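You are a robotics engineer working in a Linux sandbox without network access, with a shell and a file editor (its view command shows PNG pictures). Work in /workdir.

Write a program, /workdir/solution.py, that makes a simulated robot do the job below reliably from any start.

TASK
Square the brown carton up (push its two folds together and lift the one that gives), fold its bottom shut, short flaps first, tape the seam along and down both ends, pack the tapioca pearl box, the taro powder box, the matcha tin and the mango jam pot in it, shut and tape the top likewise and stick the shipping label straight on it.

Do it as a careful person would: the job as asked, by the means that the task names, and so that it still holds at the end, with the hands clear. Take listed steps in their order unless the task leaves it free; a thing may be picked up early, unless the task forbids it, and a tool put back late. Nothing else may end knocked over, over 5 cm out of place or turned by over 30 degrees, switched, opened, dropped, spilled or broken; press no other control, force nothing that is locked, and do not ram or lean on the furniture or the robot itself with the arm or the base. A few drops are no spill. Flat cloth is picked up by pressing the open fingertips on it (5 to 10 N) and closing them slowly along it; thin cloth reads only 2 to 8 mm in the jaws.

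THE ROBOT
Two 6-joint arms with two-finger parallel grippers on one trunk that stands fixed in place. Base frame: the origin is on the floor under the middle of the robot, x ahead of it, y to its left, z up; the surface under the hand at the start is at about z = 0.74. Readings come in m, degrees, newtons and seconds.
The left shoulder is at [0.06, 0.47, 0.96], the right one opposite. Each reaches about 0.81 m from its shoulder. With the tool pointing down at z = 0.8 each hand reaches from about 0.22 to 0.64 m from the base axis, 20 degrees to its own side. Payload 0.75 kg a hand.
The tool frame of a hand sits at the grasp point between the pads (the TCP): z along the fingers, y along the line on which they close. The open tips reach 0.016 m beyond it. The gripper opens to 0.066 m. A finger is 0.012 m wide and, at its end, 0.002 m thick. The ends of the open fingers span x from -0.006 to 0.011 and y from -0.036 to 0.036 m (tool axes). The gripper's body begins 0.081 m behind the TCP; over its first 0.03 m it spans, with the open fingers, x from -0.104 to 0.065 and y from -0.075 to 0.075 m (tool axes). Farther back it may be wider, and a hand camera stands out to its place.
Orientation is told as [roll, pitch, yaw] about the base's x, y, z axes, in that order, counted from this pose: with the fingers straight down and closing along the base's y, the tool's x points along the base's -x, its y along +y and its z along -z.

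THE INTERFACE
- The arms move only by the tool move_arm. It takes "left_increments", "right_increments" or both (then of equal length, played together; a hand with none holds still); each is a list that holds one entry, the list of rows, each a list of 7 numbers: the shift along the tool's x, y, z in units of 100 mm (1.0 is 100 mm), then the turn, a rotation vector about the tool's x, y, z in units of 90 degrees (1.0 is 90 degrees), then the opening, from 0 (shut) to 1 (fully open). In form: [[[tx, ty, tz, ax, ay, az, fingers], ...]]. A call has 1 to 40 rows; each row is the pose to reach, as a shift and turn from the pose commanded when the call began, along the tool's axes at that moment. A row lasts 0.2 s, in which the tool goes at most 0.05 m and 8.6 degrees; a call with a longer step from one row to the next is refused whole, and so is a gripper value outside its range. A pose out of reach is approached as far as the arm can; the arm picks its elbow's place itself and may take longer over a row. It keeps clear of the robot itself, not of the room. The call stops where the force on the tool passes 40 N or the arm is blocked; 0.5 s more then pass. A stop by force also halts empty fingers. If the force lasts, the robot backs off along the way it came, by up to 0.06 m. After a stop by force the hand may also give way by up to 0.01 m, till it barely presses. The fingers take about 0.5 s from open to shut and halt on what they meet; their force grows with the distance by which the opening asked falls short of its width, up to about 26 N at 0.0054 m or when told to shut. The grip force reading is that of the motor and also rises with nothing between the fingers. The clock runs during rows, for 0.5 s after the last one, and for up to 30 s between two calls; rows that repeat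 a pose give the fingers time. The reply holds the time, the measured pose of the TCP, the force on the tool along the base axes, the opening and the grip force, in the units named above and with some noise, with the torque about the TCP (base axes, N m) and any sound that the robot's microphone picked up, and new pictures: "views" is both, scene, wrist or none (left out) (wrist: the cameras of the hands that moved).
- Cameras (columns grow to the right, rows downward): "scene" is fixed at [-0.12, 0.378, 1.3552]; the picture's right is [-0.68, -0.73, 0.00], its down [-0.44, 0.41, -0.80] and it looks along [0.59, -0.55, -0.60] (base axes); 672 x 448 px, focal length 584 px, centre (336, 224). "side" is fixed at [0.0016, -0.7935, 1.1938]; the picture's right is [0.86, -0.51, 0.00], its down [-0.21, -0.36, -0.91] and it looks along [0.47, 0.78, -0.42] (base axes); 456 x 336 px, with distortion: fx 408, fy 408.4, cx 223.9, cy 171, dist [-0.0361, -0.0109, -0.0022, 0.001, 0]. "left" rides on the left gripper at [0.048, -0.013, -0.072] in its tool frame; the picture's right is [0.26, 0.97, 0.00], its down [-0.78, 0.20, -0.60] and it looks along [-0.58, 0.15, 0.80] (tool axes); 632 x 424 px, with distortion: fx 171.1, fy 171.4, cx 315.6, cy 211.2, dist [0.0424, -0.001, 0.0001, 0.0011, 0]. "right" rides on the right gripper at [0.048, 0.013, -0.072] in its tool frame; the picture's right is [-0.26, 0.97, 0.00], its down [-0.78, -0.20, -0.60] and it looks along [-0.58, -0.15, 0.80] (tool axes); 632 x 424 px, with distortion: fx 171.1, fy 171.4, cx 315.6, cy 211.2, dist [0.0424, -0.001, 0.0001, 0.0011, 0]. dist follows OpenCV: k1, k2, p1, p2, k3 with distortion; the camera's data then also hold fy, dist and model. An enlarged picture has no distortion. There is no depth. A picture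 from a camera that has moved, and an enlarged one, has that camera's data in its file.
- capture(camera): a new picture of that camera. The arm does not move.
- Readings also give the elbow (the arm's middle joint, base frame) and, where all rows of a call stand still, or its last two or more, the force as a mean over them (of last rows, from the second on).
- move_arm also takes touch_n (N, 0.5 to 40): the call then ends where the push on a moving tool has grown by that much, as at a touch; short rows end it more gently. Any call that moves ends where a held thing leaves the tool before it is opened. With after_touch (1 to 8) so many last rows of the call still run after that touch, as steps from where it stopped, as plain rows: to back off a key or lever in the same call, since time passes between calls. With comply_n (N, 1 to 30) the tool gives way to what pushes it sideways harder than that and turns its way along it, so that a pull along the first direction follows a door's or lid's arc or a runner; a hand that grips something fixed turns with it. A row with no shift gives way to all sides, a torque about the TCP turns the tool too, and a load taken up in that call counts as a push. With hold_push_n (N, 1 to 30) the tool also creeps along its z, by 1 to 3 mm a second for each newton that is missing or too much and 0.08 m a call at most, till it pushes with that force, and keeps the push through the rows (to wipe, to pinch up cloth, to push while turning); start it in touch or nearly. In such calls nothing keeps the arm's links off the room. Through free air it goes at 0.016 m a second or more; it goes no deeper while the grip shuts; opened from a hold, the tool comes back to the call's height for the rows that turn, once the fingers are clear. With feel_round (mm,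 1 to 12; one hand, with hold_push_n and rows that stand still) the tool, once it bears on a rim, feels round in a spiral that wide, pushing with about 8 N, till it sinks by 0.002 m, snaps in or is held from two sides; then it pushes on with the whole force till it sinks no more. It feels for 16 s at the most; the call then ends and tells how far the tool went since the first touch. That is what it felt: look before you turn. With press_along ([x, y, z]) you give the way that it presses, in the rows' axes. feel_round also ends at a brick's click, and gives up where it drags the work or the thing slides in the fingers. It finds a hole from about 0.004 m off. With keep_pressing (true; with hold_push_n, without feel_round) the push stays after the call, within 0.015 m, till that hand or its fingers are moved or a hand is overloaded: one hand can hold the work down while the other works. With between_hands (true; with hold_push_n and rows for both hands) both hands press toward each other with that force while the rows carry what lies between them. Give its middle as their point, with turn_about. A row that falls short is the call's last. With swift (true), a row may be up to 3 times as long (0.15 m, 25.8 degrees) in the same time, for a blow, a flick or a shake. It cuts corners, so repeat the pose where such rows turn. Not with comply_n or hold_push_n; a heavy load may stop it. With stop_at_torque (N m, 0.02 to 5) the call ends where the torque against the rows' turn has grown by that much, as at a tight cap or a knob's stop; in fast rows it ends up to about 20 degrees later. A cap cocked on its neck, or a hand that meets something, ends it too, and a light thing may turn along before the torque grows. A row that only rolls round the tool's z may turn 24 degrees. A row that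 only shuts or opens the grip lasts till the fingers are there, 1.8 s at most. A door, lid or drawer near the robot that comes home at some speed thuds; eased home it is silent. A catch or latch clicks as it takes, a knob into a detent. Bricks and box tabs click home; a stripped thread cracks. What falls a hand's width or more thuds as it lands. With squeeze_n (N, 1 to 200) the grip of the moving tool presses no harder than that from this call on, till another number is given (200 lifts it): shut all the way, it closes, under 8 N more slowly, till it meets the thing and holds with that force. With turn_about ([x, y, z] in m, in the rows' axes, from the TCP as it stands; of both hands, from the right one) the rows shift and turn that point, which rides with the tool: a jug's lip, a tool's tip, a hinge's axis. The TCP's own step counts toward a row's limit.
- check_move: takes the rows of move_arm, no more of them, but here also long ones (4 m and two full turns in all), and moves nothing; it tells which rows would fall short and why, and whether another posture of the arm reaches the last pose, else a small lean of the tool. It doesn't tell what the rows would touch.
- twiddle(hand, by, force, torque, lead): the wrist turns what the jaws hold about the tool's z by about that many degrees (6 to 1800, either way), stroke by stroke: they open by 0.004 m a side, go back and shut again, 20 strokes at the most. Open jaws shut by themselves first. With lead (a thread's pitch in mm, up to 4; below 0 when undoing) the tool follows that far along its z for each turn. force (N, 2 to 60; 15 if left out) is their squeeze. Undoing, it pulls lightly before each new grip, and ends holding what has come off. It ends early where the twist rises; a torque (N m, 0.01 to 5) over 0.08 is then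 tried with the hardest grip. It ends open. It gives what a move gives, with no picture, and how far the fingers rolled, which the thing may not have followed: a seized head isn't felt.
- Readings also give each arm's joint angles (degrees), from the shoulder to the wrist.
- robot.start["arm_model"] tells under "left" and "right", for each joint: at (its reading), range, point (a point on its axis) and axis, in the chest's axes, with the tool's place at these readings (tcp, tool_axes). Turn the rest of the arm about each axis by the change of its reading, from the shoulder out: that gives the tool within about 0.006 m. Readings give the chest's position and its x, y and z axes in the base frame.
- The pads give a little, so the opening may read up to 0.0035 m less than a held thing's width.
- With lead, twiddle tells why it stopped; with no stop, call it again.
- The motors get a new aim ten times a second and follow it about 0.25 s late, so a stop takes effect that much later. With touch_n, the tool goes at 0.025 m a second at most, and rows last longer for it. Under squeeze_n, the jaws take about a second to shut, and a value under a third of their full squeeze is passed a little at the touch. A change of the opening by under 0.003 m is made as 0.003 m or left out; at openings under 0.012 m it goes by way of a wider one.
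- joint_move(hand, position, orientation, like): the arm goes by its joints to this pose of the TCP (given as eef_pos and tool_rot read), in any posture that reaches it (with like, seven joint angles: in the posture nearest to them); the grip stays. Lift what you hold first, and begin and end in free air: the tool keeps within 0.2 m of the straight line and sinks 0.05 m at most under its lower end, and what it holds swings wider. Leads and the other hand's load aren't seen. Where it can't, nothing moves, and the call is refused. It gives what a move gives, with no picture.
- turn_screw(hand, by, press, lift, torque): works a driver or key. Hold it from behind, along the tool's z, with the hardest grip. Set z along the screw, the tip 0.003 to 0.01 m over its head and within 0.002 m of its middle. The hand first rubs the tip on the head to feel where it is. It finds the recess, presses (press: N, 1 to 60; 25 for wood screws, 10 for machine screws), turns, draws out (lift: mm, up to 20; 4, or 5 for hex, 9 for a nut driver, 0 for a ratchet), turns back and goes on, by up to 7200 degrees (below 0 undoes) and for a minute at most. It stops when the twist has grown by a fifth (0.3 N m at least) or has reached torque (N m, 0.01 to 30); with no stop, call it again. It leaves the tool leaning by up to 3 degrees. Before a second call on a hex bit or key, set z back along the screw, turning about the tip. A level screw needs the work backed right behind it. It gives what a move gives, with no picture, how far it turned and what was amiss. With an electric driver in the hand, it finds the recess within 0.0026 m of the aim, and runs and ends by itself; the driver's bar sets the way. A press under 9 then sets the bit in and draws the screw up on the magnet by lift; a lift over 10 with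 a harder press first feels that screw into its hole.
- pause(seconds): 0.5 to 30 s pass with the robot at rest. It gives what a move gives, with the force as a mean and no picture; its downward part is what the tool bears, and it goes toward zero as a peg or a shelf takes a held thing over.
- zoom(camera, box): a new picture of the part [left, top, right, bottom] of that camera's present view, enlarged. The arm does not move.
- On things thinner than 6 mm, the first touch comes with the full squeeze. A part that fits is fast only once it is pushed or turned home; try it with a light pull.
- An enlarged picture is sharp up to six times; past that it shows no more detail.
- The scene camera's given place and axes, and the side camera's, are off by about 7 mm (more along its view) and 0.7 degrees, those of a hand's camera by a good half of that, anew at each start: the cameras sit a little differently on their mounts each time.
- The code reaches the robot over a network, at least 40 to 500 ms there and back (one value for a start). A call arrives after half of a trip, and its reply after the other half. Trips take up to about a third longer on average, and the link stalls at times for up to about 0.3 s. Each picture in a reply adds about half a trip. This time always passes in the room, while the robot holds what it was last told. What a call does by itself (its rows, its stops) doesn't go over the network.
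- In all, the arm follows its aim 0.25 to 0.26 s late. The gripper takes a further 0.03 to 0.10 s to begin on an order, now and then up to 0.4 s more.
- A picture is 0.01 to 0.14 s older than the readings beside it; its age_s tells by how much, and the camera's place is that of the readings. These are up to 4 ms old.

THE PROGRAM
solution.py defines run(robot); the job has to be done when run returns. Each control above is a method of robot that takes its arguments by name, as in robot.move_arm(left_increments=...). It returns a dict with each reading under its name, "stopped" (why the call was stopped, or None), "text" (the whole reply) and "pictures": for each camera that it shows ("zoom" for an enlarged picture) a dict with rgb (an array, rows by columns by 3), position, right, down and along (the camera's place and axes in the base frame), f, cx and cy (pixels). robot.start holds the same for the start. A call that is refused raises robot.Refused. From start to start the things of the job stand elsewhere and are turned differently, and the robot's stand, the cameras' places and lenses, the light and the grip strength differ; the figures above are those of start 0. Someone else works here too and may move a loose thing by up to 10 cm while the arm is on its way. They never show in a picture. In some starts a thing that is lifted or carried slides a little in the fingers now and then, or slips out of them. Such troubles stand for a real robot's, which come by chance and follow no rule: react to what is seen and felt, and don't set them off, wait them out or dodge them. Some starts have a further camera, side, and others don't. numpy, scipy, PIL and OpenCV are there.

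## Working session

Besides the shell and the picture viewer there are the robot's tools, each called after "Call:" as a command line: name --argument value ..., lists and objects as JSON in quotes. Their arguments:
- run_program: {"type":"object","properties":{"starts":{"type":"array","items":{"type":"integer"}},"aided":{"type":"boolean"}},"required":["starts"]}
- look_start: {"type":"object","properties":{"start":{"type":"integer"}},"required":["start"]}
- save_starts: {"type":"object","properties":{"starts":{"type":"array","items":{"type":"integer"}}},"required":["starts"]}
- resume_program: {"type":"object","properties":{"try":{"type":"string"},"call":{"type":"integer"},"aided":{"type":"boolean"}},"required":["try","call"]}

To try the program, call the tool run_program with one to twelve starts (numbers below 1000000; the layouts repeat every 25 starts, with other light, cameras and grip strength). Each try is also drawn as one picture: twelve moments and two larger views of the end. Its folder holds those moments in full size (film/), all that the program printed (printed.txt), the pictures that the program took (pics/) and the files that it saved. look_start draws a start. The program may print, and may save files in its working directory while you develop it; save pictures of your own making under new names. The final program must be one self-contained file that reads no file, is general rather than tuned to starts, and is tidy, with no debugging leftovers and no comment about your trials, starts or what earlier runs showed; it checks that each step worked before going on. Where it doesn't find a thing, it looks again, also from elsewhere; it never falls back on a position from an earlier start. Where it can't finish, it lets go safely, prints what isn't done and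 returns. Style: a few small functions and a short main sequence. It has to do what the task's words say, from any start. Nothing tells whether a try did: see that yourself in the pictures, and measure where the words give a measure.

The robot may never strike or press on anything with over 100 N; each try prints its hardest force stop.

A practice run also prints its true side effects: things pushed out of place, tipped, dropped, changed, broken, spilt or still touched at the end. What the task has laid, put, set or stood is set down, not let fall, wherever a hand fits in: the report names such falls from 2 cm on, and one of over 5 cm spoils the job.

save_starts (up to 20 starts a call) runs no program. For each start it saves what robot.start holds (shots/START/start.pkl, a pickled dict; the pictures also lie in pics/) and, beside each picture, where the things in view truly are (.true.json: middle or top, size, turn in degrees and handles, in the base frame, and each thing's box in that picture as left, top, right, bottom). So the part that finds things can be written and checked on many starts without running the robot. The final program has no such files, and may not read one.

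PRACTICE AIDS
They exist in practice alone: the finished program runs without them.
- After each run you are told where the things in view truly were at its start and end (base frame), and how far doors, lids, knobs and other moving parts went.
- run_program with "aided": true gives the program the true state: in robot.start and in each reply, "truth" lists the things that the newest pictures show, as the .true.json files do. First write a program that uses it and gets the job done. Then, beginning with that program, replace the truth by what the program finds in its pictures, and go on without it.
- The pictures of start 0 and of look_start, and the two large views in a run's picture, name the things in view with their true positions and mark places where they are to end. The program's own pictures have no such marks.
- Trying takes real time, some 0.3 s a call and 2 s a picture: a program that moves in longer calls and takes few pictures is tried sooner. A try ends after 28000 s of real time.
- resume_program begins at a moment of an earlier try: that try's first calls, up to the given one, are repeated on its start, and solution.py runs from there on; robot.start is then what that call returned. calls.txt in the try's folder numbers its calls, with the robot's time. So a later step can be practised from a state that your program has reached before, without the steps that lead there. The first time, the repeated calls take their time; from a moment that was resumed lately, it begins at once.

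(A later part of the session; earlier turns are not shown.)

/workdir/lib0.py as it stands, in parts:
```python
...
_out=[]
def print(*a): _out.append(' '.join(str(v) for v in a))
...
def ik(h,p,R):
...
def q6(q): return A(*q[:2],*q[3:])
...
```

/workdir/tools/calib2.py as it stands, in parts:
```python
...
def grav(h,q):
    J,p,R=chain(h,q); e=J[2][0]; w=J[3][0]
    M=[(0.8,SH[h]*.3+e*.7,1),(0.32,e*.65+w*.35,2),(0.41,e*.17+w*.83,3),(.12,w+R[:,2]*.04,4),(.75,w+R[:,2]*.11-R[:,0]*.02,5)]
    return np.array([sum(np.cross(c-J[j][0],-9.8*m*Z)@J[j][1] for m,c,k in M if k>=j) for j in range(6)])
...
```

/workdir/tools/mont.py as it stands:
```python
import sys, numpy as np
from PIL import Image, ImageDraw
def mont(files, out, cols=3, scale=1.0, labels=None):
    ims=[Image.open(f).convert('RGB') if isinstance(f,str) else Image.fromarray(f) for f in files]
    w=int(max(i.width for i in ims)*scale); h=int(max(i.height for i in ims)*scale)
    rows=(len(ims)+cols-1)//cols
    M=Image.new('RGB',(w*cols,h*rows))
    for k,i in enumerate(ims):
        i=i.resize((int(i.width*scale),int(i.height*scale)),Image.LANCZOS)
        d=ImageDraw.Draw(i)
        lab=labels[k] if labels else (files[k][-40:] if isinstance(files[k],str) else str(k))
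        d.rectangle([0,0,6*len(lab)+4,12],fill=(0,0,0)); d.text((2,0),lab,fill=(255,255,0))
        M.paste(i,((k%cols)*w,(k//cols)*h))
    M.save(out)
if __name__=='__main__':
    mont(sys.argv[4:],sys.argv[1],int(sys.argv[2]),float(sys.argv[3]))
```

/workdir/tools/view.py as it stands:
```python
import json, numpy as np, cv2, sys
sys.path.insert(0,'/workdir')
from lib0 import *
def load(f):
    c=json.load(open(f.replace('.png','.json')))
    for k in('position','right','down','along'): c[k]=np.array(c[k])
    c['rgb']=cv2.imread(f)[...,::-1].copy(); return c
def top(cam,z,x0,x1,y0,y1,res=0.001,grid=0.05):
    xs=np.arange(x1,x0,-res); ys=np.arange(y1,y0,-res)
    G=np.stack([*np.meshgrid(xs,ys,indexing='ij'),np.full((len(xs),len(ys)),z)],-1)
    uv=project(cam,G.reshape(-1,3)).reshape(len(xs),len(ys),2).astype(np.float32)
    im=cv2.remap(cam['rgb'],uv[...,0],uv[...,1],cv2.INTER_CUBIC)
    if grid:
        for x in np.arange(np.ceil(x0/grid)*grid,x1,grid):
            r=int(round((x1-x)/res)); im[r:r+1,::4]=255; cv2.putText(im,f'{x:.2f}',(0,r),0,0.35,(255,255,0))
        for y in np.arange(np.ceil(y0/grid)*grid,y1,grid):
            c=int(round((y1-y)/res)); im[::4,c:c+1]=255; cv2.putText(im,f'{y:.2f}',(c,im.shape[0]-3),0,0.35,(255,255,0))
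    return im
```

```bash
cd /workdir; cat > tools/sag.py <<'EOF'
import sys,glob,pickle; sys.path.insert(0,'/workdir/tools')
from view import *
exec(open('tools/calib2.py').read().split("def grav")[1].split("def camera")[0].join(["def grav",""]))
for d in('006_start9','006_start3'):
  L=pickle.load(open(f'runs/{d}/log.pkl','rb'))
  for h in('right','left'):
    rows=[];prev=None
    for e in L:
        if e['name']!='joint_move' or e['args']['hand']!=h: continue
        q=q6(e['reply'][h+'_joint angles']); S=ik(h,*e['cmd'][h][:2]); qc=min(S,key=lambda s:abs(s-q).max())
        if prev is not None: rows.append((q-qc,grav(h,q),qc-prev))
        prev=q
    E,T,M=map(np.array,zip(*rows))
    for j in range(6):
        k=abs(M[:,j])>3
        Am=np.c_[T[k,j] if j else np.zeros(k.sum()),np.sign(M[k,j]),np.ones(k.sum())*0]
        c=np.linalg.lstsq(Am,E[k,j],rcond=None)[0]
        print(d,h,j,'n',k.sum(),'coef',np.round(c[:2],2),'res %.2f'%np.std(E[k,j]-Am@c),'tau',np.round([T[:,j].min(),T[:,j].max()],1),np.round(E[k,j]*np.sign(M[k,j]),1))
EOF
python3 tools/sag.py
```

```text
006_start9 right 0 n 10 coef [ 0.   -0.11] res 0.11 tau [0. 0.] [-0.  -0.1 -0.2 -0.1 -0.2 -0.1 -0.3 -0.1  0.1 -0. ]
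006_start9 right 1 n 10 coef [ 0.15 -0.75] res 0.18 tau [2.9 9.1] [ 0.3 -1.9 -1.6  0.5 -1.4 -1.6 -1.3  0.4 -2.1 -1.1]
006_start9 right 2 n 12 coef [ 0.09 -0.49] res 0.11 tau [2.4 4. ] [-0.9 -0.3 -0.2 -0.  -0.3 -0.2 -0.7 -0.  -0.1 -0.9 -0.3 -0.2]
006_start9 right 3 n 11 coef [ 0.03 -0.32] res 0.12 tau [-0.4  0.1] [-0.3 -0.2 -0.3 -0.4 -0.5 -0.4 -0.  -0.4 -0.4 -0.3 -0.3]
006_start9 right 4 n 12 coef [ 0.09 -0.29] res 0.14 tau [-0.7  0.4] [-0.4 -0.7 -0.3 -0.1 -0.1 -0.3 -0.5 -0.1 -0.2 -0.3 -0.3 -0.3]
006_start9 right 5 n 13 coef [ 1.13 -0.19] res 0.10 tau [-0.1  0.1] [-0.1 -0.1 -0.  -0.4 -0.2 -0.1  0.1 -0.3  0.1 -0.6 -0.3 -0.3 -0. ]
006_start9 left 0 n 7 coef [ 0.   -0.16] res 0.06 tau [0. 0.] [-0.2 -0.  -0.2 -0.2 -0.2 -0.1 -0.2]
006_start9 left 1 n 5 coef [ 0.15 -0.83] res 0.12 tau [3.1 9.5] [ 0.6 -2.1  0.4 -2.3 -1.1]
006_start9 left 2 n 6 coef [ 0.08 -0.34] res 0.17 tau [3.8 4.4] [-0.7  0.3 -0.3  0.  -0.6 -0.1]
006_start9 left 3 n 3 coef [-13.07 -55.87] res 68.25 tau [-0.2  0.1] [-166.5   -0.6   -0.4]
006_start9 left 4 n 7 coef [ 1.36 -0.33] res 0.78 tau [-0.7  0.7] [-0.1  0.1 -0.7 -2.9 -0.4 -0.2 -0.2]
006_start9 left 5 n 8 coef [267.31 -27.54] res 51.82 tau [-0.1  0.1] [  -0.2   -0.2 -166.3   -0.3    0.1    0.    -0.5   -0.2]
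006_start3 right 0 n 9 coef [ 0.   -0.12] res 0.08 tau [0. 0.] [-0.1 -0.  -0.  -0.1 -0.2 -0.2 -0.1 -0.2 -0.1]
006_start3 right 1 n 9 coef [ 0.13 -0.82] res 0.13 tau [2.9 8.8] [ 0.4 -2.2 -2.  -1.8 -1.6 -1.7 -1.4  0.2 -1. ]
006_start3 right 2 n 11 coef [ 0.12 -0.57] res 0.12 tau [2.7 4.1] [-0.9 -0.3 -0.1 -0.  -0.1 -0.4 -1.  -0.1 -0.1 -1.2 -0.2]
006_start3 right 3 n 10 coef [ 0.58 -0.22] res 0.21 tau [-0.5  0.1] [-0.5 -0.2 -0.1 -0.5 -0.8 -0.4 -0.4  0.1 -0.2 -0.2]
006_start3 right 4 n 10 coef [ 0.3  -0.27] res 0.14 tau [-0.7  0.4] [-0.2 -0.6 -0.1 -0.2 -0.2 -0.3 -0.3 -0.1 -0.6 -0.3]
006_start3 right 5 n 11 coef [-4.23 -0.26] res 0.14 tau [-0.1  0.1] [-0.2 -0.4 -0.3 -0.5 -0.4 -0.2 -0.2 -0.7 -0.  -0.3 -0. ]
006_start3 left 0 n 5 coef [ 0.   -0.17] res 0.07 tau [0. 0.] [-0.2 -0.1 -0.3 -0.1 -0.1]
006_start3 left 1 n 5 coef [ 0.16 -0.89] res 0.21 tau [3.1 9.8] [-2.3 -2.3  0.4 -2.6 -1. ]
006_start3 left 2 n 6 coef [ 0.07 -0.51] res 0.15 tau [4.  4.4] [-0.1  0.  -0.3 -0.8 -0.5 -0.2]
006_start3 left 3 n 6 coef [2.48 0.05] res 0.97 tau [-0.2  0.1] [-0.2 -0.7  2.1 -1.3  0.  -0.1]
006_start3 left 4 n 7 coef [ 0.49 -0.07] res 0.15 tau [-0.7  0.6] [-0.2 -0.5 -0.3 -0.2  0.2  0.4 -0.2]
006_start3 left 5 n 7 coef [-1.91  0.1 ] res 0.94 tau [-0.1  0.1] [-0.2  2.2 -1.1 -0.4  0.2 -0.2 -0.2]
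```

```bash
cd /workdir; mkdir -p src; cat > src/a_motion.py <<'EOF'
import cv2
import numpy as np
from scipy.ndimage import map_coordinates
from scipy.optimize import least_squares
from scipy.spatial.transform import Rotation

X, Y, Z = np.eye(3)
TABLE = 0.74
DOWN = np.diag([-1.0, 1.0, -1.0])       # fingers straight down, closing along y
TIP = 0.016                             # from the grasp point to the fingertips


class Failed(Exception):
    """A step did not work."""


# ---------------------------------------------------------------- geometry

def vec(*v):
    return np.array(v, float)


def unit(v):
    return np.asarray(v, float) / np.linalg.norm(v)


def wrap(degrees, period=360):
    return (degrees + period / 2) % period - period / 2


def turn(axis, degrees):
    a = np.radians(degrees)
    k = np.array([[0, -axis[2], axis[1]], [axis[2], 0, -axis[0]], [-axis[1], axis[0], 0]])
    return np.eye(3) + np.sin(a) * k + (1 - np.cos(a)) * k @ k


def rotvec(rot):
    return Rotation.from_matrix(rot).as_rotvec()


def rotmat(v):
    return Rotation.from_rotvec(v).as_matrix()


def heading(v):
    return np.degrees(np.arctan2(v[1], v[0]))


def level(azimuth):
    return turn(Z, azimuth)[:, 0]


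def tool(azimuth, lean=0.0, roll=0.0):
    """Fingers leaning from straight down toward an azimuth; at roll 0 the camera is underneath."""
    return turn(Z, azimuth) @ turn(Y, -lean) @ DOWN @ turn(Z, roll)


# ---------------------------------------------------------------- arms

SHOULDER = {'left': vec(0.06, 0.47, 0.96), 'right': vec(0.06, -0.47, 0.96)}
UPPER, KINK, FORE, HAND = 0.3059, 11.31, 0.3, 0.1997
LIMITS = np.array([[-175, 175], [-104, 70], [2, 178], [-175, 175], [-105, 126], [-175, 175]])
FLANGE = np.array([[0, 0, 1], [0, 1, 0], [-1, 0, 0.0]])
DROOP = vec(0, 0.15, 0.09, 0.2, 0.2, 0)             # degrees per N m of the arm's weight
FRICTION = vec(0.14, 0.8, 0.5, 0.3, 0.3, 0.2)       # degrees by which a joint stops short


def chain(side, q):
    """Forward kinematics: points and axes of the joints, and the tool's position and axes."""
    s = -1 if side == 'left' else 1
    waist = turn(Z, s * q[0])
    elbow = SHOULDER[side] + UPPER * (waist @ turn(Y, q[1] + KINK))[:, 2]
    fore = waist @ turn(Y, q[1] + q[2] - 90) @ turn(X, s * q[3])
    wrist = elbow + FORE * fore[:, 0]
    hand = fore @ turn(Y, q[4]) @ turn(X, s * q[5])
    points = np.array([SHOULDER[side], SHOULDER[side], elbow, wrist, wrist, wrist])
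    axes = np.array([s * Z, waist[:, 1], waist[:, 1], s * fore[:, 0], fore[:, 1], s * hand[:, 0]])
    return points, axes, wrist + HAND * hand[:, 0], hand @ FLANGE


def postures(side, pos, rot):
    """Inverse kinematics: both wrist postures, with the arm stretched if the pose is too far."""
    s = -1 if side == 'left' else 1
    w = pos - HAND * rot[:, 2] - SHOULDER[side]
    d = np.clip(np.linalg.norm(w), 0.02, UPPER + FORE)
    lift = np.arccos(min(1, (UPPER ** 2 + d * d - FORE ** 2) / (2 * UPPER * d)))
    q1 = np.degrees(np.arctan2(np.hypot(w[0], w[1]), w[2]) - lift) - KINK
    q2 = np.degrees(np.arccos(min(1, (d * d - UPPER ** 2 - FORE ** 2) / (2 * UPPER * FORE)))) + KINK
    m = (turn(Z, heading(w)) @ turn(Y, q1 + q2 - 90)).T @ rot @ FLANGE.T
    q3, q4, q5 = np.degrees([np.arctan2(m[1, 0], -m[2, 0]), np.arccos(np.clip(m[0, 0], -1, 1)),
                             np.arctan2(m[0, 1], m[0, 2])])
    return [vec(s * heading(w), q1, q2, s * q3, q4, s * q5),
            vec(s * heading(w), q1, q2, wrap(s * q3 + 180), -q4, wrap(s * q5 + 180))]


def margin(q):
    """Degrees left to the nearest end of a joint's range."""
    return min((q - LIMITS[:, 0]).min(), (LIMITS[:, 1] - q).min())


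def weight_torques(side, q):
    points, axes, _, rot = chain(side, q)
    shoulder, elbow, wrist = points[1:4]
    masses = [(0.8, 0.3 * shoulder + 0.7 * elbow, 1), (0.73, 0.38 * elbow + 0.62 * wrist, 2),
              (0.87, wrist + 0.1 * rot[:, 2] - 0.017 * rot[:, 0], 5)]
    return sum((np.cross(c - points, -9.8 * m * Z) * axes).sum(1) * (np.arange(6) <= last)
               for m, c, last in masses)


class Arm:
    """One arm. Its poses are true poses: the joints' offsets, droop and friction are allowed for."""

    def __init__(self, side, reading):
        self.side = side
        self.offset = np.zeros(6)           # true minus read joint angles
        self.mount = np.zeros(6)            # true minus given camera pose, in the tool's axes
        self.slack = np.zeros(6)            # the way in which each joint moved last
        self.read(reading)
        self.grip = 1.0
        self.restart()

    def read(self, reading):
        self.q = np.delete(reading[self.side + '_joint angles'], 2)
        self.width = reading[self.side + '_width']
        self.force = np.array(reading[self.side + '_wrist_force'])

    def pose(self):
        return chain(self.side, self.q + self.offset)[2:]

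    def restart(self):
        """Go on from where the arm is."""
        self.aim = self.pose()
        self.aim_q = self.q + self.offset
        self.sent = self.command(self.aim_q)

    def command(self, q):
        motor = q - self.offset - DROOP * weight_torques(self.side, q) + FRICTION * self.slack
        return chain(self.side, motor)[2:]

    def advance(self, pos, rot, q=None):
        """Make a pose the aim and give the command that leads there."""
        if q is None:
            q = min(postures(self.side, pos, rot), key=lambda p: np.abs(wrap(p - self.aim_q)).sum())
        self.slack = np.clip(self.slack + wrap(q - self.aim_q) / 0.4, -1, 1)
        self.aim, self.aim_q = (pos, rot), q
        return self.command(q)


class Rig:
    """The robot: moves its arms and takes pictures."""

    def __init__(self, robot):
        self.robot = robot
        self.left, self.right = Arm('left', robot.start), Arm('right', robot.start)

    def call(self, name, **arguments):
        reply = getattr(self.robot, name)(**arguments)
        if 'left_width' in reply:
            self.left.read(reply)
            self.right.read(reply)
        return reply

    def swing(self, arm, pos, rot, q=None):
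        """Go through free air by the joints."""
        if q is None:
            q = min(postures(arm.side, pos, rot), key=lambda p: abs(p[3]) + 1000 * (margin(p) < 0))
        arm.sent = arm.advance(pos, rot, q)
        angles = Rotation.from_matrix(arm.sent[1] @ DOWN).as_euler('xyz', degrees=True)
        return self.call('joint_move', hand=arm.side, position=arm.sent[0].tolist(),
                         orientation=angles.tolist(), like=np.insert(q, 2, 0).tolist())

    def move(self, paths, step=0.025, **options):
        """Follow {arm: [(position, axes, opening), ...]}; None keeps a value. Gives the last reply."""
        rows = {arm: [] for arm in paths}
        for goals in zip(*paths.values()):
            legs = []
            for arm, (pos, rot, grip) in zip(paths, goals):
                shift = 0 * X if pos is None else pos - arm.aim[0]
                spin = 0 * X if rot is None else rotvec(rot @ arm.aim[1].T)
                arm.grip = arm.grip if grip is None else grip
                legs.append((arm, *arm.aim, shift, spin))
            count = int(np.ceil(max(0.5, *(max(np.linalg.norm(shift), 0.25 * np.linalg.norm(spin)) / step
                                           for *_, shift, spin in legs))))
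            for arm, pos, rot, shift, spin in legs:
                for t in np.arange(1, count + 1) / count:
                    rows[arm].append((*arm.advance(pos + t * shift, rotmat(t * spin) @ rot), arm.grip))
        for first in range(0, len(rows[arm]), 40):
            increments = {}
            for arm in rows:
                pos, rot = arm.sent
                part = rows[arm][first:first + 40]
                increments[arm.side + '_increments'] = [[
                    [*(rot.T @ (p - pos) * 10).tolist(), *(rotvec(rot.T @ r) * 2 / np.pi).tolist(), float(g)]
                    for p, r, g in part]]
                arm.sent = part[-1][:2]
            reply = self.call('move_arm', **increments, **options)
            if reply['stopped']:
                for arm in rows:
                    arm.restart()
                break
        return reply

    def go(self, arm, pos=None, rot=None, grip=None, **options):
        return self.move({arm: [(pos, rot, grip)]}, **options)
EOF
cat > src/z_dev.py <<'EOF'


# ---- DEV
import pickle, traceback, os
np.set_printoptions(precision=4, suppress=True, linewidth=200)
LOG=[]; _out=[]; TRUTH={}; STATES={}
def log(*a): _out.append(' '.join(str(v) for v in a))
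_call=Rig.call
def _note(r):
    for t in r.get('truth') or []: TRUTH[t['name'].replace('brown carton ','')]=t
def _devcall(self,name,**k):
    r=_call(self,name,**k); _note(r); self.n=getattr(self,'n',0)+1
    LOG.append(dict(n=self.n,name=name,args=k,reply={a:b for a,b in r.items() if a!='pictures'},arms={a.side:dict(a.__dict__) for a in(self.left,self.right)}))
    if r.get('stopped'): log(f'[{self.n}] STOP',r['stopped'][:150])
    for l in r['text'].split('\n'):
        if ':' not in l or any(w in l for w in('sound','heard','short','held','left the')):
            if name not in('zoom','capture') and l!=r.get('stopped'): log(f'[{self.n}] TEXT',l[:200])
    return r
Rig.call=_devcall
def show(rig,tag,*arms):
    for a in arms:
        p,R=a.pose()
        log(f'[{rig.n}] {tag} {a.side[0]}',np.round(p,3),'err',np.round((p-a.aim[0])*1e3).astype(int),np.round(np.degrees(rotvec(R@a.aim[1].T)),1),'F',a.force,'w',a.width,'q',np.round(a.q).astype(int))
def angles(tag=''):
    log('   ',tag,' '.join(''.join(w[0] for w in k.split())+f"={t['now']:.0f}" for k,t in sorted(TRUTH.items()) if 'now' in t),'| C',TRUTH['brown carton']['centre'],TRUTH['brown carton']['yaw'],TRUTH['brown carton']['tilt'])
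def snap(rig,cam='scene'): return rig.call('capture',camera=cam)
def resume(rig,run,n):
    L=[e for e in pickle.load(open(f'/workdir/runs/{run}/log.pkl','rb')) if e['n']<=n]
    for a in(rig.left,rig.right): a.__dict__.update(L[-1]['arms'][a.side])
    for e in L: _note(e['reply'])
    LOG.extend(L); rig.n=n
CAL={9:dict(right=[-0.5,0.2,0.2,1.7,-0.3,-0.8],left=[0.9,0.6,-0.5,-3,0.2,3]),3:dict(right=[0,0,.7,.7,-1.5,-4.3],left=[.6,.9,-.6,-3.1,.9,.2])}
def usecal(rig,s):
    for a in(rig.left,rig.right): a.offset=np.array(CAL[s][a.side],float); a.restart()
def run(robot):
    rig=Rig(robot); rig.n=0; _note(robot.start)
    try: main(rig)
    except Exception: log(traceback.format_exc())
    finally:
        pickle.dump(LOG,open('log.pkl','wb')); open('out.txt','w').write('\n'.join(_out)+'\n')
EOF
cat > tools/mk.sh <<'EOF'
#!/bin/bash
cd /workdir; cat src/[a-y]_*.py src/z_dev.py "$@" > solution.py; python3 -m py_compile solution.py
EOF
cat > tools/last.sh <<'EOF'
#!/bin/bash
# prints out.txt of the last run and makes a montage of its pictures
cd /workdir; d=$(ls -dt runs/*/ | head -1); echo $d; cat $d/out.txt
f=$(ls $d/pics/*.png | grep -v '/000_'); [ -n "$f" ] && python3 tools/mont.py tmp/m1.png ${1:-3} ${2:-0.9} $f
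EOF
chmod +x tools/*.sh
cat > exp/e3.py <<'EOF'
def main(rig):
    usecal(rig,9); L,R=rig.left,rig.right
    c=vec(*TRUTH['brown carton']['centre']); c[2]=TABLE
    lf=c+.12*Y; hinge=c-.12*Y; rf=hinge-.172*Y
    RL=tool(-90,20); RR=tool(90,20)
    tip=lambda p,Rm:p-Rm[:,2]*TIP
    rig.swing(L,tip(lf+.025*Y+.1*Z,RL),RL); rig.swing(R,tip(rf-.025*Y+.1*Z,RR),RR); show(rig,'above',L,R)
    rig.move({L:[(tip(lf+.02*Y+.003*Z,RL),None,1)],R:[(tip(rf-.02*Y+.003*Z,RR),None,1)]},step=.012); show(rig,'down',L,R); snap(rig)
    rig.move({L:[(tip(lf+.002*Y+.003*Z,RL),None,1)],R:[(tip(rf+.002*Y+.003*Z,RR),None,1)]},step=.004); show(rig,'in',L,R); angles(); snap(rig); angles()
    def arc(t): return tip(hinge+.174*(-Y*np.cos(np.radians(t))+Z*np.sin(np.radians(t)))+.003*Y+Z*(.003-min(t,30)/30*.02),RR)
    for a,b in((0,10),(10,30),(30,60),(60,90)):
        rig.move({R:[(arc(t),None,1) for t in np.arange(a+2.5,b+1,2.5)]}); show(rig,f'arc{b}',L,R); angles(); snap(rig); angles()
    rig.go(R,R.aim[0]-.08*Y,step=.01); snap(rig); angles('released')
    rig.call('pause',seconds=10); snap(rig); angles('10s')
EOF
tools/mk.sh exp/e3.py
```

```text
(no output)
```

Call:
run_program --starts '[9]' --aided true

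```text
start 9: the program ran to its end; ended at 39 s after 18 calls; force stops 0; side effects: parcel left is still touched; picture: runs/007_start9/film.png
truly, at the start (base frame, m): brown carton middle [0.39, -0.105, 0.742], turned -90.0 degrees; tapioca pearl box middle [0.25, 0.088, 0.76], turned -162.0 degrees; brown carton inside top [0.345, -0.105, 0.828], turned -90.0 degrees; taro powder box middle [0.399, 0.269, 0.758], turned 6.0 degrees; matcha tin middle [0.445, 0.09, 0.76], turned -90.0 degrees; mango jam pot middle [0.379, 0.181, 0.76], turned -120.0 degrees; shipping label middle [0.555, 0.14, 0.815], turned -90.0 degrees; brown carton left bottom flap middle [0.3, -0.07, 0.749], turned to 0.0 degrees (shut 90.0, open 0.0); brown carton front bottom flap middle [0.296, -0.105, 0.742], turned to 0.0 degrees (shut 90.0, open 0.0); brown carton left wall middle [0.39, -0.07, 0.749], turned to 2.0 degrees (shut 90.0, open 0.0); label feeder middle [0.581, 0.14, 0.777], turned -90.0 degrees; brown carton back bottom flap middle [0.296, -0.275, 0.752], turned to 0.0 degrees (shut 90.0, open 0.0); brown carton left top flap middle [0.48, -0.07, 0.749], turned to 0.0 degrees (shut 90.0, open 0.0); brown carton back wall middle [0.39, -0.275, 0.752], turned to 178.0 degrees (shut 90.0, open 0.0); brown carton front top flap middle [0.484, -0.105, 0.742], turned to 0.0 degrees (shut 90.0, open 0.0); brown carton right bottom flap middle [0.3, -0.31, 0.745], turned to -0.0 degrees (shut 90.0, open 0.0)
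truly, at the end (base frame, m): brown carton middle [0.39, -0.105, 0.742], turned -90.0 degrees; tapioca pearl box middle [0.25, 0.088, 0.76], turned -162.0 degrees; brown carton inside top [0.345, -0.105, 0.828], turned -90.0 degrees; taro powder box middle [0.399, 0.269, 0.758], turned 6.0 degrees; matcha tin middle [0.445, 0.091, 0.761], turned -90.0 degrees; mango jam pot middle [0.379, 0.181, 0.76], turned -120.0 degrees; shipping label middle [0.555, 0.14, 0.815], turned -90.0 degrees; brown carton left wall middle [0.39, -0.07, 0.749], turned to 2.0 degrees (shut 90.0, open 0.0); brown carton left top flap middle [0.48, -0.07, 0.749], turned to 0.0 degrees (shut 90.0, open 0.0); brown carton left bottom flap middle [0.3, -0.07, 0.749], turned to 0.0 degrees (shut 90.0, open 0.0); brown carton front top flap middle [0.484, -0.105, 0.742], turned to 0.0 degrees (shut 90.0, open 0.0); brown carton front bottom flap middle [0.296, -0.105, 0.742], turned to 0.0 degrees (shut 90.0, open 0.0); brown carton back wall middle [0.39, -0.275, 0.752], turned to 178.0 degrees (shut 90.0, open 0.0); brown carton right wall middle [0.39, -0.31, 0.745], turned to 2.0 degrees (shut 90.0, open 0.0); brown carton back bottom flap middle [0.296, -0.275, 0.752], turned to 0.0 degrees (shut 90.0, open 0.0); brown carton right bottom flap middle [0.3, -0.31, 0.745], turned to -0.0 degrees (shut 90.0, open 0.0)
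truly, parts that move: brown carton left bottom flap turns from 90 (shut) to 0 (open) degrees: 0 at the start, 0 to 0 on the way, 0 at the end; brown carton front bottom flap turns from 90 (shut) to 0 (open) degrees: 0 at the start, 0 to 0 on the way, 0 at the end; brown carton left wall turns from 90 (shut) to 0 (open) degrees: 2 at the start, 2 to 2 on the way, 2 at the end; brown carton back bottom flap turns from 90 (shut) to 0 (open) degrees: 0 at the start, 0 to 0 on the way, 0 at the end; brown carton left top flap turns from 90 (shut) to 0 (open) degrees: 0 at the start, 0 to 0 on the way, 0 at the end; brown carton back wall turns from 90 (shut) to 0 (open) degrees: 178 at the start, 178 to 178 on the way, 178 at the end; brown carton front top flap turns from 90 (shut) to 0 (open) degrees: 0 at the start, 0 to 0 on the way, 0 at the end; brown carton right bottom flap turns from 90 (shut) to 0 (open) degrees: -0 at the start, -0 to -0 on the way, -0 at the end
```

```bash
cd /workdir; tools/last.sh 4 0.7
```

```text
runs/007_start9/
[2] above l [0.39  0.043 0.856] err [ 0 -2  1] [-0.3 -0.1  0.1] F [-1.8  3.   0.5] w 0.066 q [ 46  33  83  21  50 -56]
[2] above r [ 0.39  -0.427  0.855] err [0 0 0] [-0.2 -0.1 -0.2] F [ 4.9 -0.5 -1.6] w 0.066 q [  -4    9  123   24   52 -110]
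[3] down l [0.388 0.041 0.758] err [-2  1  0] [ 0.2  0.1 -0.3] F [-3.   1.7  2.6] w 0.066 q [ 47  44  84  25  39 -61]
[3] down r [ 0.387 -0.419  0.757] err [-3  4 -1] [ 0.  -0.1  1.2] F [-0.9  1.7  6.9] w 0.0658 q [  -2   25  125   34   36 -123]
[5] in l [0.39  0.022 0.76 ] err [0 0 2] [ 0.3 -0.3 -0.2] F [-3.8  3.5  1. ] w 0.066 q [ 48  46  80  22  41 -58]
[5] in r [ 0.388 -0.401  0.757] err [-2 -1 -2] [-0.   0.3 -0.2] F [ 0.9 -0.1  1.6] w 0.066 q [   1   25  125   35   35 -120]
     bbf=0 btf=0 bw=178 fbf=0 ftf=0 lbf=0 ltf=0 lw=2 rbf=-0 rtf=-0 rw=2 | C [0.39, -0.105, 0.742] -90.0 0
     bbf=0 btf=0 bw=178 fbf=0 ftf=0 lbf=0 ltf=0 lw=2 rbf=-0 rtf=-0 rw=2 | C [0.39, -0.105, 0.742] -90.0 0
[7] arc10 l [0.39  0.022 0.759] err [0 0 1] [ 0.4 -0.2 -0.3] F [-2.9  2.5  0.6] w 0.066 q [ 48  46  79  22  41 -58]
[7] arc10 r [ 0.387 -0.399  0.781] err [-3 -1 -1] [0.  0.5 0.3] F [ 2.1  0.2 -2.8] w 0.066 q [   1   21  125   31   39 -116]
     bbf=0 btf=0 bw=178 fbf=0 ftf=0 lbf=0 ltf=0 lw=2 rbf=-0 rtf=-0 rw=2 | C [0.39, -0.105, 0.742] -90.0 0
     bbf=0 btf=0 bw=178 fbf=0 ftf=0 lbf=0 ltf=0 lw=2 rbf=-0 rtf=-0 rw=2 | C [0.39, -0.105, 0.742] -90.0 0
[9] arc30 l [0.39  0.022 0.76 ] err [ 0 -1  2] [ 0.3 -0.3 -0.3] F [-3.8  3.8  0.8] w 0.066 q [ 48  46  79  22  41 -58]
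[9] arc30 r [ 0.391 -0.379  0.826] err [ 1 -1  1] [-0.1  0.   0.2] F [ 0.2 -0.3 -3.4] w 0.066 q [   4   14  124   27   45 -107]
     bbf=0 btf=0 bw=178 fbf=0 ftf=0 lbf=0 ltf=0 lw=2 rbf=-0 rtf=-0 rw=2 | C [0.39, -0.105, 0.742] -90.0 0
     bbf=0 btf=0 bw=178 fbf=0 ftf=0 lbf=0 ltf=0 lw=2 rbf=-0 rtf=-0 rw=2 | C [0.39, -0.105, 0.742] -90.0 0
[11] arc60 l [0.391 0.022 0.759] err [ 1 -1  1] [ 0.3 -0.3 -0.3] F [-1.3  2.6 -0.3] w 0.066 q [ 48  46  79  22  41 -58]
[11] arc60 r [ 0.391 -0.315  0.889] err [ 1 -1  0] [-0.1 -0.1  0.3] F [ 0.3  0.  -3.4] w 0.066 q [ 15   7 118  23  52 -90]
     bbf=0 btf=0 bw=178 fbf=0 ftf=0 lbf=0 ltf=0 lw=2 rbf=-0 rtf=-0 rw=2 | C [0.39, -0.105, 0.742] -90.0 0
     bbf=0 btf=0 bw=178 fbf=0 ftf=0 lbf=0 ltf=0 lw=2 rbf=-0 rtf=-0 rw=2 | C [0.39, -0.105, 0.742] -90.0 0
[13] arc90 l [0.391 0.021 0.76 ] err [ 1 -1  2] [ 0.3 -0.4 -0.3] F [-1.3  3.1  1.2] w 0.066 q [ 48  46  79  22  41 -58]
[13] arc90 r [ 0.391 -0.228  0.911] err [ 1 -1 -1] [-0.4  0.1  0.2] F [-3.9 -2.2 -0.3] w 0.066 q [ 28  10 109  20  54 -73]
     bbf=0 btf=0 bw=178 fbf=0 ftf=0 lbf=0 ltf=0 lw=2 rbf=-0 rtf=-0 rw=2 | C [0.39, -0.105, 0.742] -90.0 0
     bbf=0 btf=0 bw=178 fbf=0 ftf=0 lbf=0 ltf=0 lw=2 rbf=-0 rtf=-0 rw=2 | C [0.39, -0.105, 0.742] -90.0 0
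    released bbf=0 btf=0 bw=178 fbf=0 ftf=0 lbf=0 ltf=0 lw=2 rbf=-0 rtf=-0 rw=2 | C [0.39, -0.105, 0.742] -90.0 0
    10s bbf=0 btf=0 bw=178 fbf=0 ftf=0 lbf=0 ltf=0 lw=2 rbf=-0 rtf=-0 rw=2 | C [0.39, -0.105, 0.742] -90.0 0
```

View /workdir/tmp/m1.png

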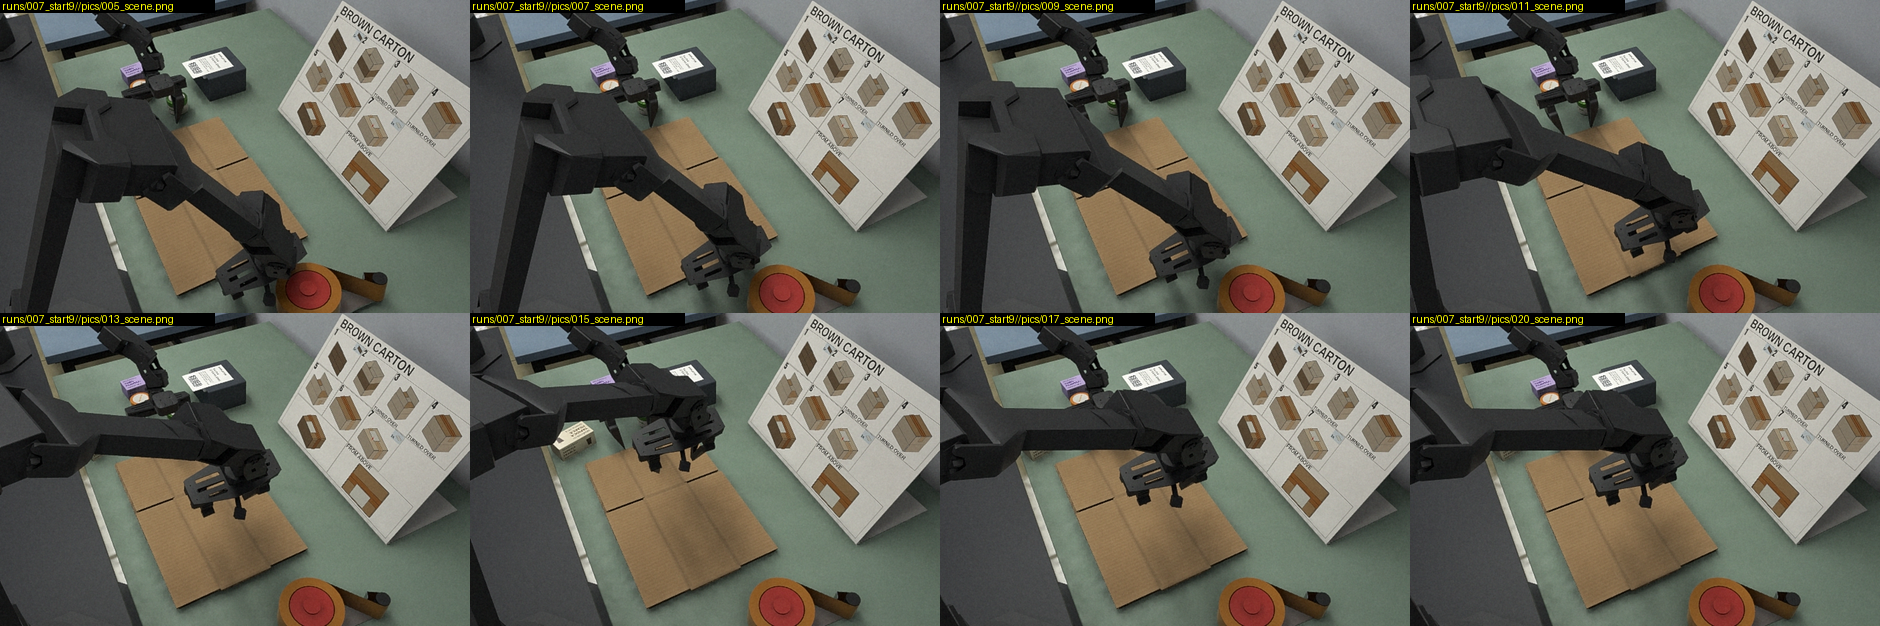

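```bash
cd /workdir; cat > exp/e3.py <<'EOF'
def main(rig):
    usecal(rig,9); L,R=rig.left,rig.right
    c=vec(*TRUTH['brown carton']['centre']); c[2]=TABLE
    lf=c+.12*Y; hinge=c-.12*Y; rf=hinge-.172*Y
    RL=tool(-90,12); RR=tool(90,20)
    tip=lambda p,Rm:p-Rm[:,2]*TIP
    rig.swing(L,tip(lf+.025*Y+.1*Z,RL),RL); rig.swing(R,tip(rf-.025*Y+.1*Z,RR),RR)
    rig.move({L:[(tip(lf+.02*Y+.001*Z,RL),None,1)],R:[(tip(rf-.02*Y+.003*Z,RR),None,1)]},step=.012); show(rig,'down',L,R)
    rig.move({L:[(tip(lf+.004*Y+.001*Z,RL),None,1)],R:[(tip(rf+.002*Y+.003*Z,RR),None,1)]},step=.004,views='wrist'); show(rig,'in',L,R)
    for d in(.007,.012,.017):
        rig.go(R,tip(rf+d*Y+.003*Z,RR),step=.002); show(rig,'push',L,R); angles()
    snap(rig); angles()
    def arc(t): return tip(hinge+.174*(-Y*np.cos(np.radians(t))+Z*np.sin(np.radians(t)))+(.017-min(t,30)/30*.012)*Y+Z*(.003-min(t,30)/30*.02),RR)
    for a,b in((0,10),(10,30),(30,60),(60,90)):
        rig.move({R:[(arc(t),None,1) for t in np.arange(a+2.5,b+1,2.5)]}); show(rig,f'arc{b}',L,R); angles(); snap(rig); angles()
    rig.go(R,R.aim[0]-.08*Y,step=.01); snap(rig); angles('released')
    rig.call('pause',seconds=10); snap(rig); angles('10s')
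EOF
tools/mk.sh exp/e3.py
```

```text
(no output)
```

Call:
run_program --starts '[9]' --aided true

```text
start 9: the program ran to its end; ended at 42 s after 20 calls; force stops 0; side effects: none; picture: runs/008_start9/film.png
truly, at the start (base frame, m): brown carton middle [0.39, -0.105, 0.742], turned -90.0 degrees; tapioca pearl box middle [0.25, 0.088, 0.76], turned -162.0 degrees; brown carton inside top [0.345, -0.105, 0.828], turned -90.0 degrees; taro powder box middle [0.399, 0.269, 0.758], turned 6.0 degrees; matcha tin middle [0.445, 0.09, 0.76], turned -90.0 degrees; mango jam pot middle [0.379, 0.181, 0.76], turned -120.0 degrees; shipping label middle [0.555, 0.14, 0.815], turned -90.0 degrees; brown carton left bottom flap middle [0.3, -0.07, 0.749], turned to 0.0 degrees (shut 90.0, open 0.0); brown carton front bottom flap middle [0.296, -0.105, 0.742], turned to 0.0 degrees (shut 90.0, open 0.0); brown carton left wall middle [0.39, -0.07, 0.749], turned to 2.0 degrees (shut 90.0, open 0.0); label feeder middle [0.581, 0.14, 0.777], turned -90.0 degrees; brown carton back bottom flap middle [0.296, -0.275, 0.752], turned to 0.0 degrees (shut 90.0, open 0.0); brown carton left top flap middle [0.48, -0.07, 0.749], turned to 0.0 degrees (shut 90.0, open 0.0); brown carton back wall middle [0.39, -0.275, 0.752], turned to 178.0 degrees (shut 90.0, open 0.0); brown carton front top flap middle [0.484, -0.105, 0.742], turned to 0.0 degrees (shut 90.0, open 0.0); brown carton right bottom flap middle [0.3, -0.31, 0.745], turned to -0.0 degrees (shut 90.0, open 0.0)
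truly, at the end (base frame, m): brown carton middle [0.411, -0.08, 0.742], turned -90.0 degrees; tapioca pearl box middle [0.25, 0.088, 0.76], turned -162.0 degrees; brown carton inside top [0.366, -0.08, 0.829], turned -90.0 degrees; taro powder box middle [0.399, 0.269, 0.758], turned 6.0 degrees; matcha tin middle [0.446, 0.095, 0.761], turned -87.0 degrees; mango jam pot middle [0.379, 0.181, 0.76], turned -120.0 degrees; shipping label middle [0.555, 0.14, 0.815], turned -90.0 degrees; brown carton left wall middle [0.411, -0.045, 0.749], turned to 2.0 degrees (shut 90.0, open 0.0); brown carton left top flap middle [0.501, -0.044, 0.748], turned to 0.3 degrees (shut 90.0, open 0.0); brown carton left bottom flap middle [0.321, -0.045, 0.748], turned to 0.3 degrees (shut 90.0, open 0.0); brown carton front top flap middle [0.505, -0.079, 0.742], turned to -0.1 degrees (shut 90.0, open 0.0); brown carton front bottom flap middle [0.317, -0.08, 0.742], turned to 0.0 degrees (shut 90.0, open 0.0); red tape gun middle [0.415, -0.526, 0.769], turned 9.0 degrees; label feeder middle [0.581, 0.14, 0.777], turned -90.0 degrees; brown carton right wall middle [0.412, -0.285, 0.745], turned to 2.0 degrees (shut 90.0, open 0.0); brown carton right bottom flap middle [0.322, -0.285, 0.745], turned to -0.1 degrees (shut 90.0, open 0.0)
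truly, parts that move: brown carton left bottom flap turns from 90 (shut) to 0 (open) degrees: 0 at the start, 0 to 0.3 on the way, 0.3 at the end; brown carton front bottom flap turns from 90 (shut) to 0 (open) degrees: 0 at the start, 0 to 0 on the way, 0 at the end; brown carton left wall turns from 90 (shut) to 0 (open) degrees: 2 at the start, 2 to 2.1 on the way, 2 at the end; brown carton back bottom flap turns from 90 (shut) to 0 (open) degrees: 0 at the start, 0 to 0 on the way, 0 at the end; brown carton left top flap turns from 90 (shut) to 0 (open) degrees: 0 at the start, 0 to 0.3 on the way, 0.3 at the end; brown carton back wall turns from 90 (shut) to 0 (open) degrees: 178 at the start, 177.9 to 178 on the way, 177.9 at the end; brown carton front top flap turns from 90 (shut) to 0 (open) degrees: 0 at the start, -0.1 to 0 on the way, -0.1 at the end; brown carton right bottom flap turns from 90 (shut) to 0 (open) degrees: -0 at the start, -0.1 to -0 on the way, -0.1 at the end
```

```bash
cd /workdir; tools/last.sh 5 0.6
```

```text
runs/008_start9/
[3] down l [0.388 0.041 0.756] err [-2  3 -1] [ 0.3  0.3 -0.1] F [-2.4  1.8  1.7] w 0.066 q [ 49  47  78  14  47 -50]
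[3] down r [ 0.387 -0.419  0.757] err [-3  4 -1] [ 0.1 -0.1  1.3] F [-0.3  2.7  5.9] w 0.066 q [  -2   25  125   34   37 -124]
[4] in l [0.391 0.023 0.759] err [1 1 2] [-0.  -0.1  0. ] F [-4.   4.1  0.9] w 0.066 q [ 50  49  73  13  49 -48]
[4] in r [ 0.388 -0.408  0.756] err [-2 -8 -2] [-0.   0.6 -1. ] F [-1.1 -4.   8. ] w 0.0655 q [  -1   25  125   34   36 -120]
[5] push l [0.39  0.022 0.759] err [0 0 2] [-0.1 -0.1 -0.1] F [-3.   4.1  1.3] w 0.066 q [ 50  49  72  13  49 -48]
[5] push r [ 0.388 -0.407  0.757] err [ -2 -12  -1] [-0.   0.8 -1.9] F [-4.3 -8.3 13.3] w 0.0651 q [   0   25  125   34   36 -119]
     bbf=0 btf=0 bw=178 fbf=0 ftf=0 lbf=0 ltf=0 lw=2 rbf=-0 rtf=-0 rw=2 | C [0.39, -0.105, 0.742] -90.0 0
[6] push l [0.39  0.022 0.759] err [0 0 2] [-0.1 -0.1 -0.1] F [-3.3  3.6  0.8] w 0.066 q [ 50  49  72  13  49 -48]
[6] push r [ 0.39  -0.406  0.757] err [  0 -16  -1] [-0.2  1.  -3.2] F [ -7.2 -10.4  13.2] w 0.0648 q [   0   25  125   34   35 -118]
     bbf=0 btf=0 bw=178 fbf=0 ftf=0 lbf=0 ltf=0 lw=2 rbf=-0 rtf=-0 rw=2 | C [0.39, -0.105, 0.742] -90.0 0
[7] push l [0.393 0.025 0.758] err [3 3 2] [ 0.1 -0.1  0.1] F [-2.7  4.7  2. ] w 0.066 q [ 50  49  72  13  50 -48]
[7] push r [ 0.389 -0.398  0.756] err [ -1 -13  -2] [-0.5  0.2 -0.7] F [-2.1 -8.9 10.4] w 0.066 q [   1   25  125   35   35 -119]
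     bbf=0 btf=0 bw=178 fbf=0 ftf=0 lbf=0 ltf=0 lw=2 rbf=-0 rtf=-0 rw=2 | C [0.39, -0.102, 0.742] -90.0 0
     bbf=0 btf=0 bw=178 fbf=0 ftf=0 lbf=0 ltf=0 lw=2 rbf=-0 rtf=-0 rw=2 | C [0.39, -0.102, 0.742] -90.0 0
[9] arc10 l [0.394 0.026 0.758] err [4 4 2] [ 0.2 -0.2 -0. ] F [-2.7  5.1  1.9] w 0.066 q [ 50  49  72  13  50 -48]
[9] arc10 r [ 0.389 -0.397  0.781] err [-1 -8 -1] [-0.2 -0.1 -0.6] F [ 2.1 -2.1 -3.6] w 0.066 q [   2   21  125   32   38 -115]
     bbf=0 btf=0 bw=178 fbf=0 ftf=0 lbf=0 ltf=0 lw=2 rbf=-0 rtf=-0 rw=2 | C [0.39, -0.101, 0.749] -90.0 3
     bbf=0 btf=0 bw=178 fbf=0 ftf=0 lbf=0 ltf=0 lw=2 rbf=-0 rtf=-0 rw=2 | C [0.39, -0.101, 0.749] -90.0 3
[11] arc30 l [0.397 0.029 0.757] err [7 7 0] [ 0.4 -0.2  0.2] F [-0.2  6.1  0.8] w 0.066 q [ 49  49  72  12  50 -48]
[11] arc30 r [ 0.393 -0.387  0.825] err [  3 -11   0] [-0.6 -0.5 -0.6] F [ 0.1 -6.1 -2.2] w 0.066 q [   3   14  124   27   44 -107]
     bbf=0 btf=0 bw=178 fbf=0 ftf=0 lbf=0 ltf=0 lw=2 rbf=-0 rtf=-0 rw=2 | C [0.393, -0.096, 0.762] -90.0 10
     bbf=0 btf=0 bw=178 fbf=0 ftf=0 lbf=0 ltf=0 lw=2 rbf=-0 rtf=-0 rw=2 | C [0.393, -0.096, 0.762] -90.0 10
[13] arc60 l [0.408 0.042 0.756] err [18 20 -1] [ 1.5 -0.   0.4] F [-2.4 14.4  8.7] w 0.066 q [ 48  49  72  12  51 -49]
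[13] arc60 r [ 0.405 -0.356  0.891] err [ 15 -44   3] [-2.2 -2.3 -0.9] F [ -0.1 -22.3   3.8] w 0.066 q [  9   6 118  20  52 -93]
     bbf=0 btf=0 bw=178 fbf=0 ftf=0 lbf=0 ltf=0 lw=2 rbf=-0 rtf=-0 rw=2 | C [0.403, -0.079, 0.781] -90.0 19
     bbf=0 btf=0 bw=178 fbf=0 ftf=0 lbf=0 ltf=0 lw=2 rbf=-0 rtf=-0 rw=2 | C [0.404, -0.078, 0.781] -90.0 19
[15] STOP stopped in row 5 (right hand): the arm was blocked (hand on something outside); the commanded pose is now the measured one
[15] arc90 l [0.415 0.05  0.755] err [25 28 -1] [ 1.9 -0.1  0.4] F [ 1.6 -0.9  0.6] w 0.066 q [ 46  49  72  12  51 -50]
[15] arc90 r [ 0.413 -0.344  0.906] err [0 0 0] [0. 0. 0.] F [-0.1  0.   0.2] w 0.066 q [ 12   6 115  18  54 -89]
     bbf=0 btf=0 bw=178 fbf=0 ftf=0 lbf=0 ltf=0 lw=2 rbf=-0 rtf=-0 rw=2 | C [0.411, -0.07, 0.785] -90.0 21
     bbf=0 btf=0 bw=178 fbf=0 ftf=0 lbf=0 ltf=0 lw=2 rbf=-0 rtf=-0 rw=2 | C [0.411, -0.07, 0.785] -90.0 21
    released bbf=0 btf=0 bw=178 fbf=0 ftf=-0 lbf=0 ltf=0 lw=2 rbf=-0 rtf=-0 rw=2 | C [0.411, -0.08, 0.742] -90.0 0
    10s bbf=0 btf=0 bw=178 fbf=0 ftf=-0 lbf=0 ltf=0 lw=2 rbf=-0 rtf=-0 rw=2 | C [0.411, -0.08, 0.742] -90.0 0
```

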